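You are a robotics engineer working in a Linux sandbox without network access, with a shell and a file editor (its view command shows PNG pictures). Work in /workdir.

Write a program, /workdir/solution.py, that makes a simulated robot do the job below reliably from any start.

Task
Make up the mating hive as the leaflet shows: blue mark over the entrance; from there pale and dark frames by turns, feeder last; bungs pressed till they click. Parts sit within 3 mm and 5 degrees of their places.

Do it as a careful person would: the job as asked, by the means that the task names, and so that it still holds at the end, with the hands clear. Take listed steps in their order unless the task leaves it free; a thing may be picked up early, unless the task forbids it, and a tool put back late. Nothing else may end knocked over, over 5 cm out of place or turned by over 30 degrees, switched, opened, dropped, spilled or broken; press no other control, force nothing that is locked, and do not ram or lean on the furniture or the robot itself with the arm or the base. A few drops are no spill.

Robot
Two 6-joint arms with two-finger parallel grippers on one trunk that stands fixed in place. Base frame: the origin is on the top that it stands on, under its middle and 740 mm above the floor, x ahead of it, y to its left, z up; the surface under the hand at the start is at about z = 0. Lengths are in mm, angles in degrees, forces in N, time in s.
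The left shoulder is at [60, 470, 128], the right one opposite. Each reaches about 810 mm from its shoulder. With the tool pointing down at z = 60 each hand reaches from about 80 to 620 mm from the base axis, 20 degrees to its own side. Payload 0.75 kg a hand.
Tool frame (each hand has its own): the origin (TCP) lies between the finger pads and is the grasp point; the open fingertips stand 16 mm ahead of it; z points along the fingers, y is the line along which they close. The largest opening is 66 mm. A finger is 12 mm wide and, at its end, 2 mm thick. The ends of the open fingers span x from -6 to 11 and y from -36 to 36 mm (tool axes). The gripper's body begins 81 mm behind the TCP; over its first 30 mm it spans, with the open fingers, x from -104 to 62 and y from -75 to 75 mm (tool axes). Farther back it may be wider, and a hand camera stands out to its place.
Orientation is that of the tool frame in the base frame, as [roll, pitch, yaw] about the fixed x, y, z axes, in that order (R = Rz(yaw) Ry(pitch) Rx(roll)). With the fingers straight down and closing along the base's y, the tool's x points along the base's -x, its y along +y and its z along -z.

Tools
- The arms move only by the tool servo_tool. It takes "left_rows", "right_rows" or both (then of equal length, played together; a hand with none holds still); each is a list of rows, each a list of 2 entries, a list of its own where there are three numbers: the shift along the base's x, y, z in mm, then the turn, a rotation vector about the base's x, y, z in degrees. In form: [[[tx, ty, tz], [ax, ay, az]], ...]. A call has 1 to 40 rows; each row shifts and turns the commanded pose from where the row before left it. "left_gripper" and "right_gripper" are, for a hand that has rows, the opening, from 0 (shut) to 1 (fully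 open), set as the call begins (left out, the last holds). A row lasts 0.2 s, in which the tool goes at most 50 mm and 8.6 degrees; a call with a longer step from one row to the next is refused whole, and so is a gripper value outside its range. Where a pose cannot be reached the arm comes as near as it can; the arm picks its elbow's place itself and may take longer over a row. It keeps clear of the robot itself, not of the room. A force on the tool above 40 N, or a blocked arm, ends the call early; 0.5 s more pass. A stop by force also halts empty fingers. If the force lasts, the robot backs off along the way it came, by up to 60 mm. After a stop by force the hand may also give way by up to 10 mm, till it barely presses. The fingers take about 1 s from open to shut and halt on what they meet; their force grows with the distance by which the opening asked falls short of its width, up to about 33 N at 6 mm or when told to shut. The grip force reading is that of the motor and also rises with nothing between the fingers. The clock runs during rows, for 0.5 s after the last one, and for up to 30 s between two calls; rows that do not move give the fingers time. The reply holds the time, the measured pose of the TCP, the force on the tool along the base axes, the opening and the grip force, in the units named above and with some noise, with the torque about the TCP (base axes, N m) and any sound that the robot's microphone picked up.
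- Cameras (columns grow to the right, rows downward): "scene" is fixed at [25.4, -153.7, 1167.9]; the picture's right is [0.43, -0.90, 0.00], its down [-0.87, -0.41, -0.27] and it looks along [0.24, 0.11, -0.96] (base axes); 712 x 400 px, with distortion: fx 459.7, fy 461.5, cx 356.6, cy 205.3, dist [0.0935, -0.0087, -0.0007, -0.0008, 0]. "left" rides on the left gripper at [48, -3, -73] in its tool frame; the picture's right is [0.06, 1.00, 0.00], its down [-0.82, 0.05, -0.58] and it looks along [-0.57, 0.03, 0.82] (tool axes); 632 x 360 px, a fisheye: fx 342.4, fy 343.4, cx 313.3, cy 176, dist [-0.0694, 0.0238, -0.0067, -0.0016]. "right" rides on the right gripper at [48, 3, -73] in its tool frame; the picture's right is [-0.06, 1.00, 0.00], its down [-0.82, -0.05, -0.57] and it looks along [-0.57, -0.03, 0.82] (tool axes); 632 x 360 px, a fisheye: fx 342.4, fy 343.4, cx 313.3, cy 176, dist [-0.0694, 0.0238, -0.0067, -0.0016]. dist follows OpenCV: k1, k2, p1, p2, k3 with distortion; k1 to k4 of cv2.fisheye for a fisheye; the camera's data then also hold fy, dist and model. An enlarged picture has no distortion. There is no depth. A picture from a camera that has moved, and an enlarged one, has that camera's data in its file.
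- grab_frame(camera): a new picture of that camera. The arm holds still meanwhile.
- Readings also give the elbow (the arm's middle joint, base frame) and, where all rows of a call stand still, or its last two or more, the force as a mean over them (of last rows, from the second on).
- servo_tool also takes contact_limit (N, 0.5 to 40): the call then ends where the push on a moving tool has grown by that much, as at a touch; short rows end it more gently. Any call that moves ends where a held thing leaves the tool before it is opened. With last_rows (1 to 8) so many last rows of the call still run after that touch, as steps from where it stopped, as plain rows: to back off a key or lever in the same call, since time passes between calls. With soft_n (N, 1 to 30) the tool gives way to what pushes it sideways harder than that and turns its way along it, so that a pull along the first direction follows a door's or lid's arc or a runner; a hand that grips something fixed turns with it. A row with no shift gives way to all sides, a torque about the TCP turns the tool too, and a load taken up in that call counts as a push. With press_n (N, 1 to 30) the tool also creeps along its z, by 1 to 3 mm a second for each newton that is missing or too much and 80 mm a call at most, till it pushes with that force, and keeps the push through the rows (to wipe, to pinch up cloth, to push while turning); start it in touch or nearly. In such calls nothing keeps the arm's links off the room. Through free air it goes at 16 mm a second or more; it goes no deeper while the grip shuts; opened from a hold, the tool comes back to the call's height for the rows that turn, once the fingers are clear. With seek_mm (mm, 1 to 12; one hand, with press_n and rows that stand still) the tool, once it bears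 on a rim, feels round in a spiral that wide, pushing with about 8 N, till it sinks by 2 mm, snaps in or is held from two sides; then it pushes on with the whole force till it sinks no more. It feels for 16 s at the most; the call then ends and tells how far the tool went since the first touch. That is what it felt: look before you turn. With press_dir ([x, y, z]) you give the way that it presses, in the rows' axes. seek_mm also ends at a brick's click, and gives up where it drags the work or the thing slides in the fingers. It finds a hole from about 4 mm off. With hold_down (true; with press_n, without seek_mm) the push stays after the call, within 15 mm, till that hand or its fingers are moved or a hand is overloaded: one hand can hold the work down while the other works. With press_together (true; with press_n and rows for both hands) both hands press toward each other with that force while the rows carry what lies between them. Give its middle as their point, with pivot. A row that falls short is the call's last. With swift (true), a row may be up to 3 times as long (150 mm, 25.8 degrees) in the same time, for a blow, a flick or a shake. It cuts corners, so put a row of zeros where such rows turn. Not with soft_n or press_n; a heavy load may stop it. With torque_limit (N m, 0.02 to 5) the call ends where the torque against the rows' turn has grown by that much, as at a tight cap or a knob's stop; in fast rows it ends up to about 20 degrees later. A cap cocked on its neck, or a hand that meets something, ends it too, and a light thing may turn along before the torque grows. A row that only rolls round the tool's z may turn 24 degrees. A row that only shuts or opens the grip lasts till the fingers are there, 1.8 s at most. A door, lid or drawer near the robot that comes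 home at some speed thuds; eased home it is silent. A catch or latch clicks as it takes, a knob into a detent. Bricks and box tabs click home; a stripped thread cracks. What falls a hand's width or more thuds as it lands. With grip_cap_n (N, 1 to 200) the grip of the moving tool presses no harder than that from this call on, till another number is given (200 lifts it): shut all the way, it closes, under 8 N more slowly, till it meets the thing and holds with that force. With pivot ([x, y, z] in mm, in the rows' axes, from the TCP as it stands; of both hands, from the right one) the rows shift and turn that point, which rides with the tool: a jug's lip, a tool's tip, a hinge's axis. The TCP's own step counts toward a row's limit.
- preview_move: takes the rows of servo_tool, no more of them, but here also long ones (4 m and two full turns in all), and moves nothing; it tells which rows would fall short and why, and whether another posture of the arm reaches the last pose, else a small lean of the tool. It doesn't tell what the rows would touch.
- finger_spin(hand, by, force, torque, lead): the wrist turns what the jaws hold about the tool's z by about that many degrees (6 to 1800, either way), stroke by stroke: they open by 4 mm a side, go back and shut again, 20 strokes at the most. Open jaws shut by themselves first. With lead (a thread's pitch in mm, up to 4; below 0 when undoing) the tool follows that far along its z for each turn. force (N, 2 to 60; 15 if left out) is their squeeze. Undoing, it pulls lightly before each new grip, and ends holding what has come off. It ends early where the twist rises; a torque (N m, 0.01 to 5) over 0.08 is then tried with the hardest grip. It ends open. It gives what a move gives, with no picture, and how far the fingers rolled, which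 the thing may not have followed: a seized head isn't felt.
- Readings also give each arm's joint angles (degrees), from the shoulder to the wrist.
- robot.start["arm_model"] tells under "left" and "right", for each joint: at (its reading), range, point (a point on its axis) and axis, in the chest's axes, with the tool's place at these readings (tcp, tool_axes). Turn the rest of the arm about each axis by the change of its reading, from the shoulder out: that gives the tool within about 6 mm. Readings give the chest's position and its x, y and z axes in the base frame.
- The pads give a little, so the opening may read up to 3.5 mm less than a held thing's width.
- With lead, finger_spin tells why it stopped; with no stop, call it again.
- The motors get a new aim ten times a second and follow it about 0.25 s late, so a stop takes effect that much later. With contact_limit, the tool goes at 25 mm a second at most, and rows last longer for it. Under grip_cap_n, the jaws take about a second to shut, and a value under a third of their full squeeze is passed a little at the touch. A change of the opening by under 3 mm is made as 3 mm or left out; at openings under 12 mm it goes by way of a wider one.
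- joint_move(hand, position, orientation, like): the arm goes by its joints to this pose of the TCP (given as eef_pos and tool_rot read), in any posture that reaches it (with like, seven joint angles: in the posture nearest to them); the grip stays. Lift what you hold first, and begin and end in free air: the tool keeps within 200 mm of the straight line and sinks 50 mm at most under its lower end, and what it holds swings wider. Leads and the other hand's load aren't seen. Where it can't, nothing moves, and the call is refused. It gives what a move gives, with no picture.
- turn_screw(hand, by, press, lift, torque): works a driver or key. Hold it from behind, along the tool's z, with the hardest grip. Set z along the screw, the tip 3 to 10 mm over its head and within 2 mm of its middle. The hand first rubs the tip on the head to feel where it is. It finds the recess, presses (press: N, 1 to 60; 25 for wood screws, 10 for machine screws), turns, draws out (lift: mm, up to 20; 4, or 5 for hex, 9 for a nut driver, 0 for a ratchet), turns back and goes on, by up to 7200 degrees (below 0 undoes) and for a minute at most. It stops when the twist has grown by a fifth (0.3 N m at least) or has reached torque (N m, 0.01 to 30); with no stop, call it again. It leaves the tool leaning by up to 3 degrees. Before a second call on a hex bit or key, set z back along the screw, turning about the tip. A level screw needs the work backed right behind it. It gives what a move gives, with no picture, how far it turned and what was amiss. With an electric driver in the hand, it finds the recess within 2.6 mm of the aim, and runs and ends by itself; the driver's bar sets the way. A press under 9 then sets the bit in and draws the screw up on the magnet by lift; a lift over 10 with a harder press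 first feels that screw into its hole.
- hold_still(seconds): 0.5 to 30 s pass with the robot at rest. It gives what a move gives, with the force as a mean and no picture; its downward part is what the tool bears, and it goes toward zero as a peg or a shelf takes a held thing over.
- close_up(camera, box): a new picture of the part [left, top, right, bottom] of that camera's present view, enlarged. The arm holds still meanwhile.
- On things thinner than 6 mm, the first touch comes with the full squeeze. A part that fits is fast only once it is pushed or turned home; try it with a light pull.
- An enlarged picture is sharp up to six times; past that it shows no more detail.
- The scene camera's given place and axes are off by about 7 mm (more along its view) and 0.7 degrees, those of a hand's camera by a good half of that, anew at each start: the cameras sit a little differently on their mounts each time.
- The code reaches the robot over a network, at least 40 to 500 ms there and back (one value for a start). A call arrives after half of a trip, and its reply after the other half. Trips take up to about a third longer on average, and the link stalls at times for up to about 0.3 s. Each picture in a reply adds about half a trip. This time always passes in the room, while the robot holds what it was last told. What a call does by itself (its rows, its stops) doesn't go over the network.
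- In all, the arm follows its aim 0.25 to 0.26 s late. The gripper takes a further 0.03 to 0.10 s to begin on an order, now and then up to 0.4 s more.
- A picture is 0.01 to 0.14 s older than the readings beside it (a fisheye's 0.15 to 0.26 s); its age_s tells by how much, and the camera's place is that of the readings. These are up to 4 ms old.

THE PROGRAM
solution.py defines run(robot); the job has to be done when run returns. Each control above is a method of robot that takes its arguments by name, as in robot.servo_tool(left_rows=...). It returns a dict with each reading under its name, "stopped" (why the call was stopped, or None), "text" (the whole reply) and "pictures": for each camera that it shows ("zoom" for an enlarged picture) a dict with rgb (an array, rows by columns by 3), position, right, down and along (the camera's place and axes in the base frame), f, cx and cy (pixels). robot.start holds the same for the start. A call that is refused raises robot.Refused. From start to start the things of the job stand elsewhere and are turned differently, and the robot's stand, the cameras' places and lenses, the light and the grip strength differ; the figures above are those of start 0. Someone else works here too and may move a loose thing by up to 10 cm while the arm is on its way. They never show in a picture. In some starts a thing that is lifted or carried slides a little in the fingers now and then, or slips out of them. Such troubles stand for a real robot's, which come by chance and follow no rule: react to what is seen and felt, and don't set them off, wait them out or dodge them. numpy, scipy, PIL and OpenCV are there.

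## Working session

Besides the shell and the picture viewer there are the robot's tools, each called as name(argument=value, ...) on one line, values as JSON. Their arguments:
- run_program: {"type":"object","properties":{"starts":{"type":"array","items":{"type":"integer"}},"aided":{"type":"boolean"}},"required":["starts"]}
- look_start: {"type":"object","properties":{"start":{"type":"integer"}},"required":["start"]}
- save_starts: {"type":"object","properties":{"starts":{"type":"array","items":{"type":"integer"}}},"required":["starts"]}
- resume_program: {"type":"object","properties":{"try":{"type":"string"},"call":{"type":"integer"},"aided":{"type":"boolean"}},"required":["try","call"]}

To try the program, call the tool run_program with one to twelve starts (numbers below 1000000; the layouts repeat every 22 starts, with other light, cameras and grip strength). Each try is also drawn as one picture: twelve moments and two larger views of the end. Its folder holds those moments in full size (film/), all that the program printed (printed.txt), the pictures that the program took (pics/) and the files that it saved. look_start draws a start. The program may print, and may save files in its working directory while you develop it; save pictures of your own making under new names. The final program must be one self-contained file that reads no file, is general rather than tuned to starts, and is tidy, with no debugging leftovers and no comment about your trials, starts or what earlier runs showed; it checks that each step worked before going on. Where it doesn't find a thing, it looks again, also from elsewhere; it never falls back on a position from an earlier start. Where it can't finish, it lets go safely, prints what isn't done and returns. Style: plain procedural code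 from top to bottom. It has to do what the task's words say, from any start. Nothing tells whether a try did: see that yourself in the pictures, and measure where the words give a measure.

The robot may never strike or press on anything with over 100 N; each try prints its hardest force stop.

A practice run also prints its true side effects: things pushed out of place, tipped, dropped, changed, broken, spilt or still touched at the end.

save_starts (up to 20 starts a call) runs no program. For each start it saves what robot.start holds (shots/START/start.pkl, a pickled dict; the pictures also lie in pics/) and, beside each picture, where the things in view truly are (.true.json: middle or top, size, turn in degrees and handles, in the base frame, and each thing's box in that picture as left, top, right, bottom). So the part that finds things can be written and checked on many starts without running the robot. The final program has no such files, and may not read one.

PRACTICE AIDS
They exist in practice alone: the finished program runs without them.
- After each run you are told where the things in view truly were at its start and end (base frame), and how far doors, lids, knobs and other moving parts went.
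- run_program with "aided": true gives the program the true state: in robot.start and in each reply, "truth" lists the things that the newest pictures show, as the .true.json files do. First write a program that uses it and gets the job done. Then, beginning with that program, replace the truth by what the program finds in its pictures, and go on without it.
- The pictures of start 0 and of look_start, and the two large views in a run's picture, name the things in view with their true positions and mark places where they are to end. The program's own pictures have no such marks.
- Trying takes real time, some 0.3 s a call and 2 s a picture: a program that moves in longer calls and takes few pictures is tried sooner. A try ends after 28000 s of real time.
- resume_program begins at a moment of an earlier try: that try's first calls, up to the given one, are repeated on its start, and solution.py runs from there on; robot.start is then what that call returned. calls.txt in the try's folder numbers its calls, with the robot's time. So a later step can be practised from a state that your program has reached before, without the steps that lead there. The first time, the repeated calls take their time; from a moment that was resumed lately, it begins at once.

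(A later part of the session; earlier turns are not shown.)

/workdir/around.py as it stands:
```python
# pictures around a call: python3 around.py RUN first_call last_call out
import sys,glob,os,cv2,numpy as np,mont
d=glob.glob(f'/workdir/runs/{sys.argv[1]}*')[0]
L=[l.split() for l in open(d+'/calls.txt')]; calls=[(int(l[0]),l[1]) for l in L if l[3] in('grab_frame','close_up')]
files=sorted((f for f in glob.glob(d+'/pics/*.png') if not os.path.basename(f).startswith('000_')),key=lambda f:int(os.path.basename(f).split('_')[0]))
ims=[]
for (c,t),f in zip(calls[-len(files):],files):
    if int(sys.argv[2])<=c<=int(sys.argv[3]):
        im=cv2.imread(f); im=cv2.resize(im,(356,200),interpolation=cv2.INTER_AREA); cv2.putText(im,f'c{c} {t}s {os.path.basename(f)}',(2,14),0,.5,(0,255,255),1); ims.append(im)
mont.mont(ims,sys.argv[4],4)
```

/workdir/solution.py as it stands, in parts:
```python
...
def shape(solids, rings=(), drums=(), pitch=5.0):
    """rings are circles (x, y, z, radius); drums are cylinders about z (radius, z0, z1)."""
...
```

View /workdir/v/a.jpg

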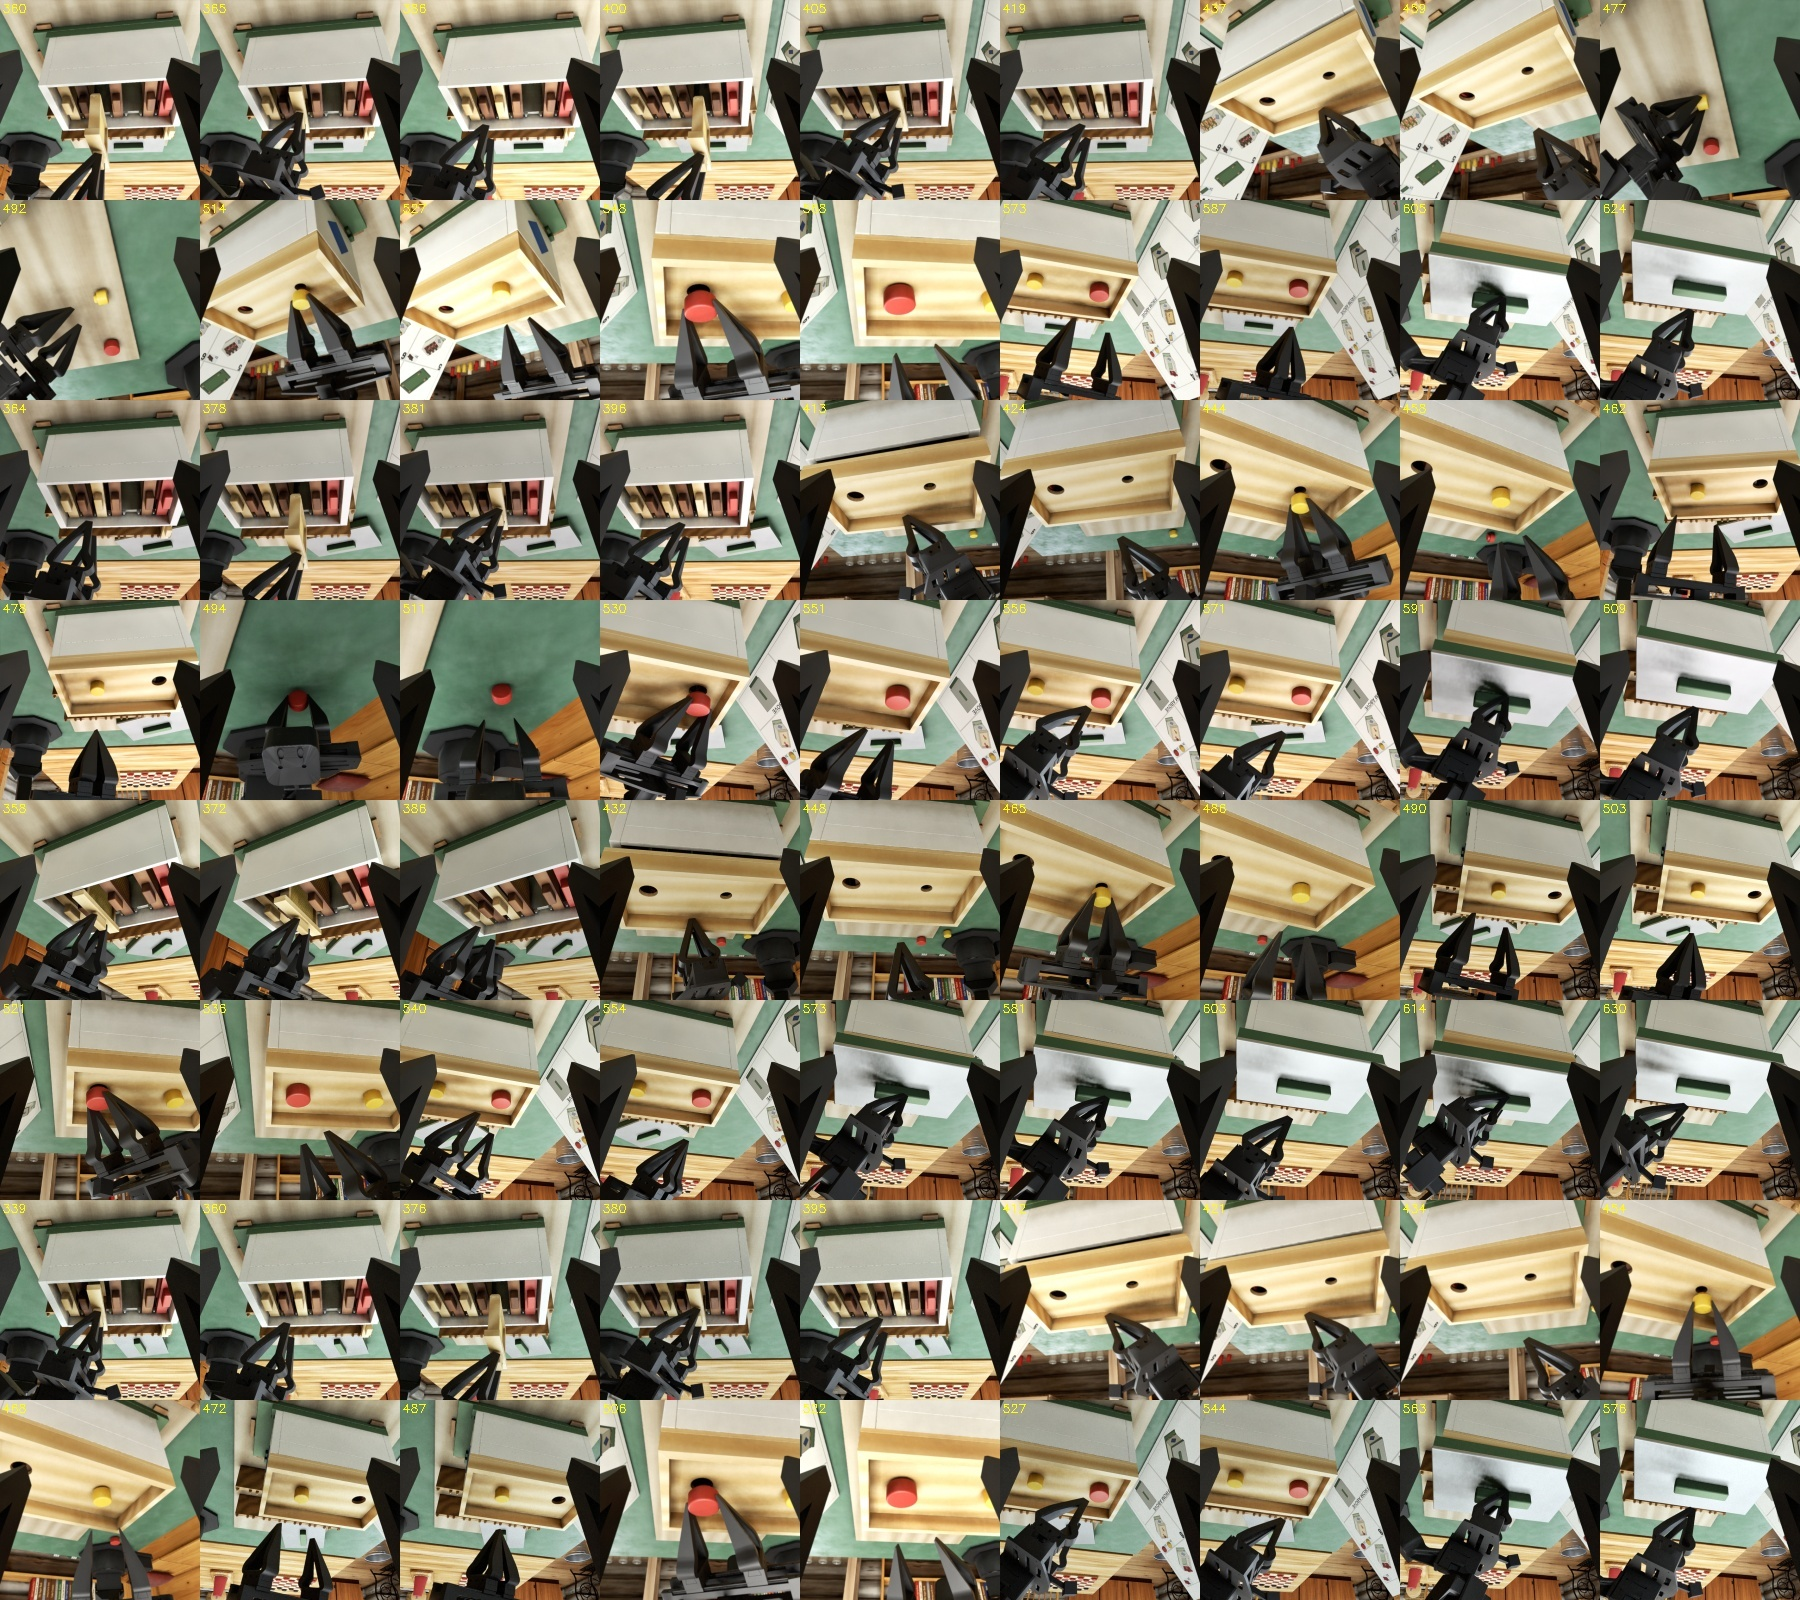

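View /workdir/v/b.jpg

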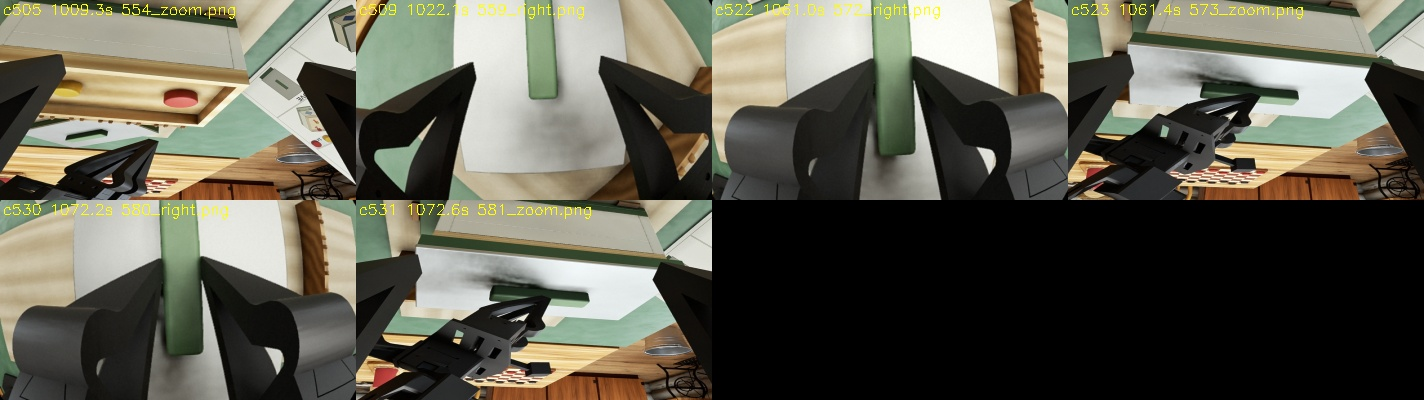

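```bash
cd /workdir && sed -n 2025,2108p solution.py; python3 around.py 054_start447 352 400 v/a.jpg
python3 around.py 052_start361 505 530 v/r1.jpg; python3 around.py 052_start340 105 130 v/r2.jpg; python3 around.py 052_start343 213 238 v/r3.jpg; python3 around.py 052_start343 385 410 v/r4.jpg; python3 around.py 053_start350 384 408 v/r5.jpg; python3 around.py 053_start351 52 78 v/r6.jpg
python3 -c "
import cv2,numpy as np
def st(ids,names,out):
    L=[]
    for i,n in zip(ids,names):
        im=cv2.imread(f'v/r{i}.jpg'); bar=np.zeros((22,im.shape[1],3),np.uint8); cv2.putText(bar,n,(2,16),0,.6,(255,255,255),1); L+= [bar,im]
    cv2.imwrite(out,np.vstack(L))
st([1,2,3],['361 c513','340 c117','343 c225'],'v/b.jpg'); st([4,5,6],['343 c394','350 c394','351 c63'],'v/c.jpg')"
```

```text
        moved.setbacks.append(move.hold)
        if not arm.held:
            if not approach(job, move):
                moved.setbacks.pop()
                return False
            job.clicks = 0
            take(job, move)
        put(job, move, watcher)
    thing.tries += moved is thing and move.last
    return inspect(job, moved, arm, watcher) and moved is thing and (move.last if thing.aside else in_place(job, thing))


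def recover(job):
    """After a mishap: a part that has left the fingers counts as lost, and a hand that is near something draws back."""
    take_readings(job, job.robot.hold_still(seconds=1))
    for arm in job.arms.values():
        if arm.held and arm.width < arm.held_width / 2:
            job.things.pop(arm.held.name).at = hand_at(arm) @ arm.grip
            arm.held = None
        with suppress(Mishap, job.robot.Refused):
            if rooms_around(job, arm, arm.joints).min() < 15:
                if not arm.held:
                    set_opening(job, arm, opening_for(max(arm.width, 20)))
                glide(job, arm, shifted(hand_at(arm), (0, 0, arm.held.kind.lift)) if arm.held else backed(hand_at(arm), 40), free=False)
            sync_order(job, arm)


def bring(job, thing):
    """Brings one part to its goal, trying again after whatever goes wrong on the way."""
    job.clicks, troubles = 0, []
    for _ in range(16):
        try:
            if advance(job, thing):
                return
        except (Mishap, job.robot.Refused) as mishap:
            troubles.append(str(mishap))
            recover(job)
            if troubles.count(str(mishap)) > 3:
                raise Stuck(mishap) from mishap
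            if troubles.count(str(mishap)) > 1 and thing.name in job.things and not any(arm.held for arm in job.arms.values()):
                distrust(job, thing)
    raise Stuck(f"the {thing.name} doesn't come to sit in its place")


def install(job, thing):
    bring(job, thing)
    thing.done, thing.firm = True, thing.form is BODY or thing.form is COVER


def stand_down(job):
    """Sets down whatever a hand still holds, where it came from or else right below, and brings both arms to rest."""
    for arm in job.arms.values():
        with suppress(Mishap, job.robot.Refused):
            move = arm.held and plan_move(job, arm.held, [arm.held.home])
            if move:
                put(job, move, None)
        with suppress(Mishap, job.robot.Refused):
            if arm.held:
                height = carry(hand_at(arm) @ arm.grip, arm.held.form["corners"])[:, 2].min()
                lower(job, arm, shifted(hand_at(arm), (0, 0, -height)), height)
                let_go(job, arm)
    for arm in job.arms.values():
        with suppress(Mishap, job.robot.Refused):
            travel(job, arm, REST_JOINTS)


def steps_left(job):
    """The steps that aren't done; all of them, if the body no longer shows where it was put."""
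    upset = job.parts["body"].firm and look(job, [scene_view(job)])["body"]["score"] < 0.2
    return [name for name, thing in job.parts.items() if upset or not thing.done]


def run(robot):
    job = begin(robot)
    try:
        survey(job)
        calibrate(job)
        for thing in job.parts.values():
            install(job, thing)
    except (Stuck, Mishap, robot.Refused) as trouble:
        stand_down(job)
        print(f"Not done: {', '.join(steps_left(job))} ({trouble}).")
    else:
        stand_down(job)
```

View /workdir/v/a.jpg

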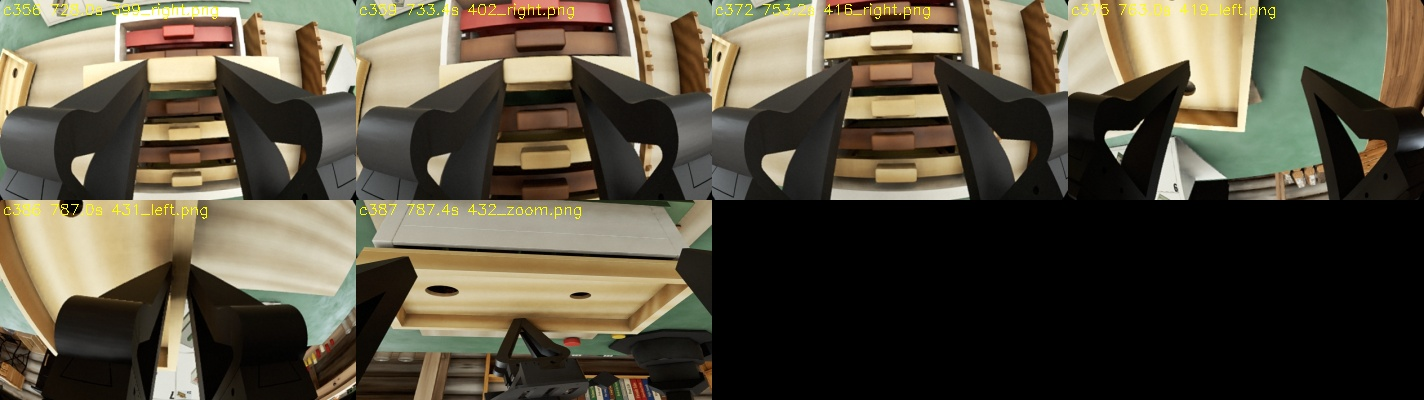

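View /workdir/v/b.jpg

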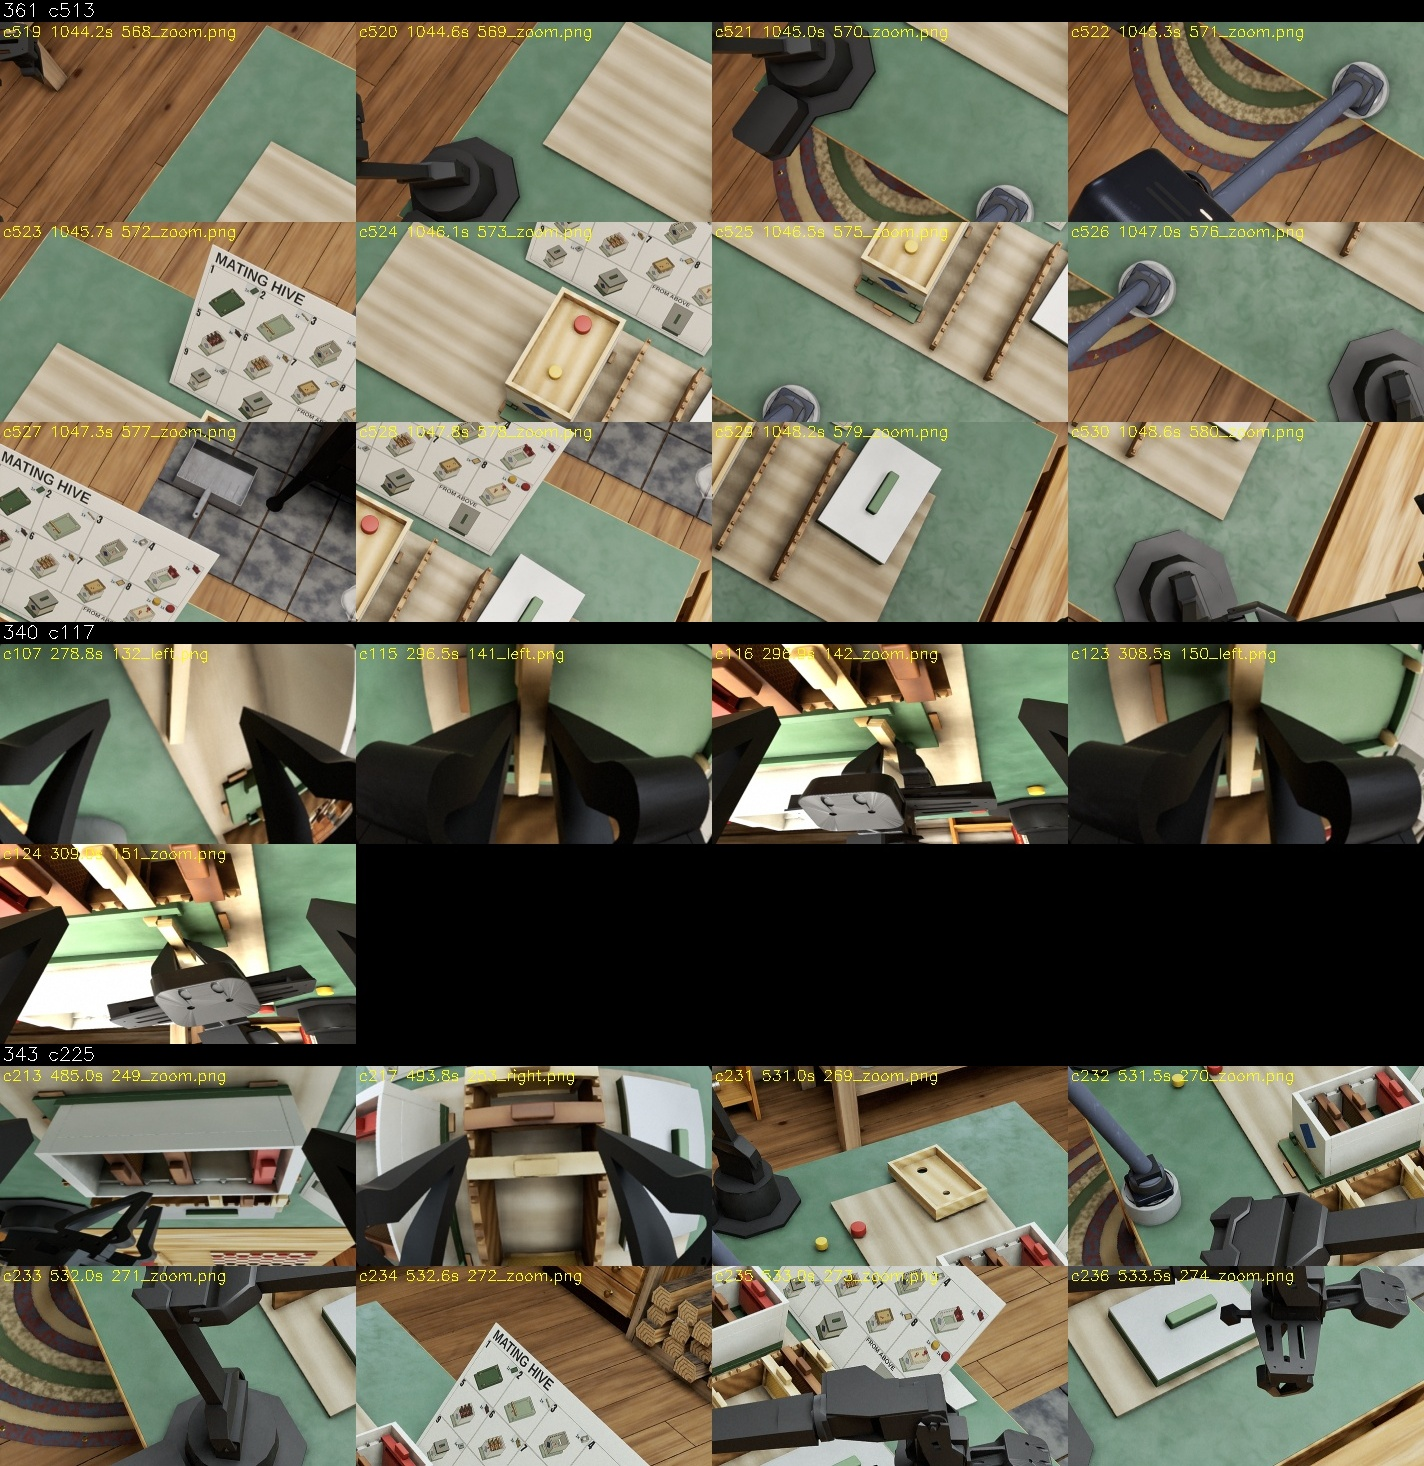

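View /workdir/v/c.jpg

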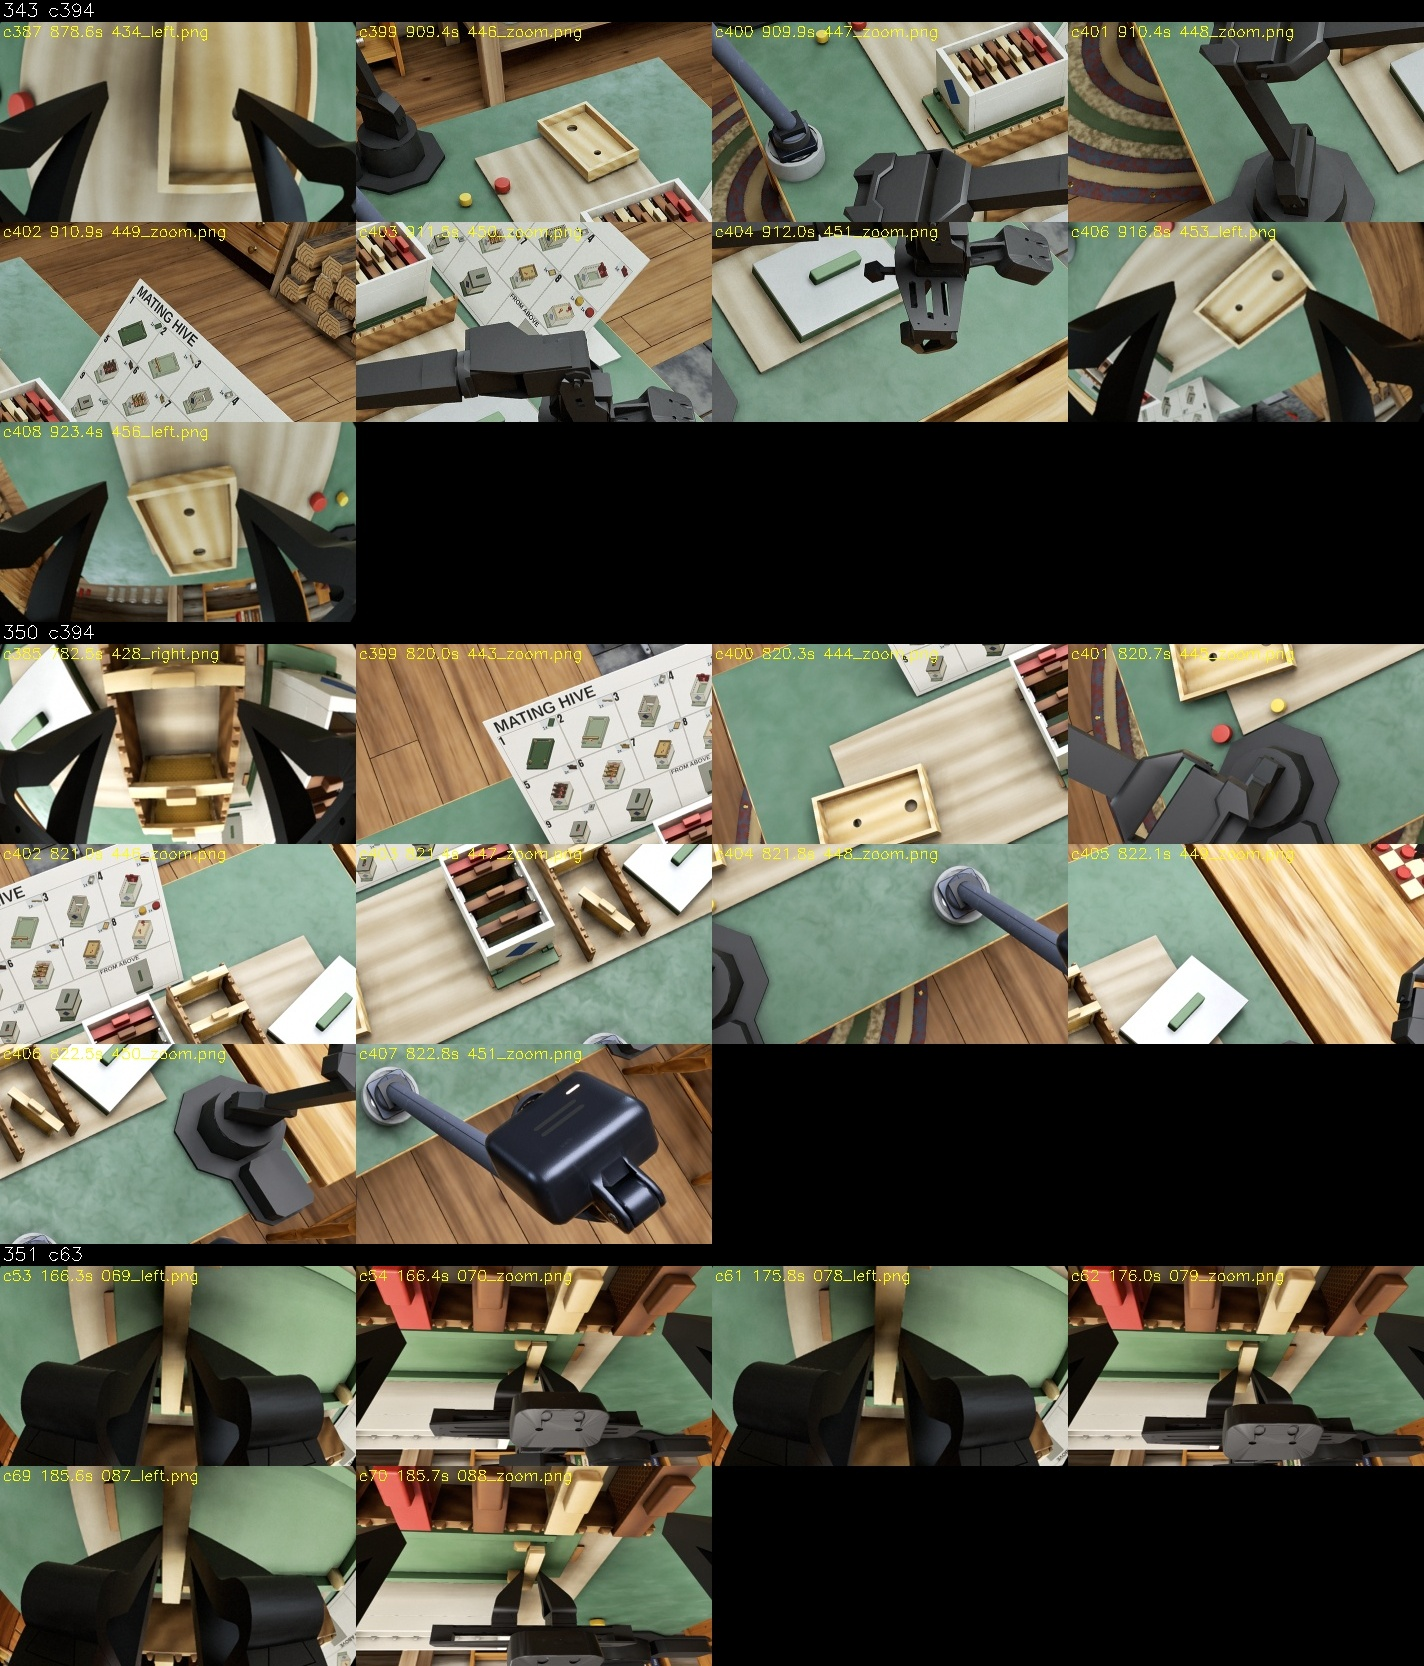

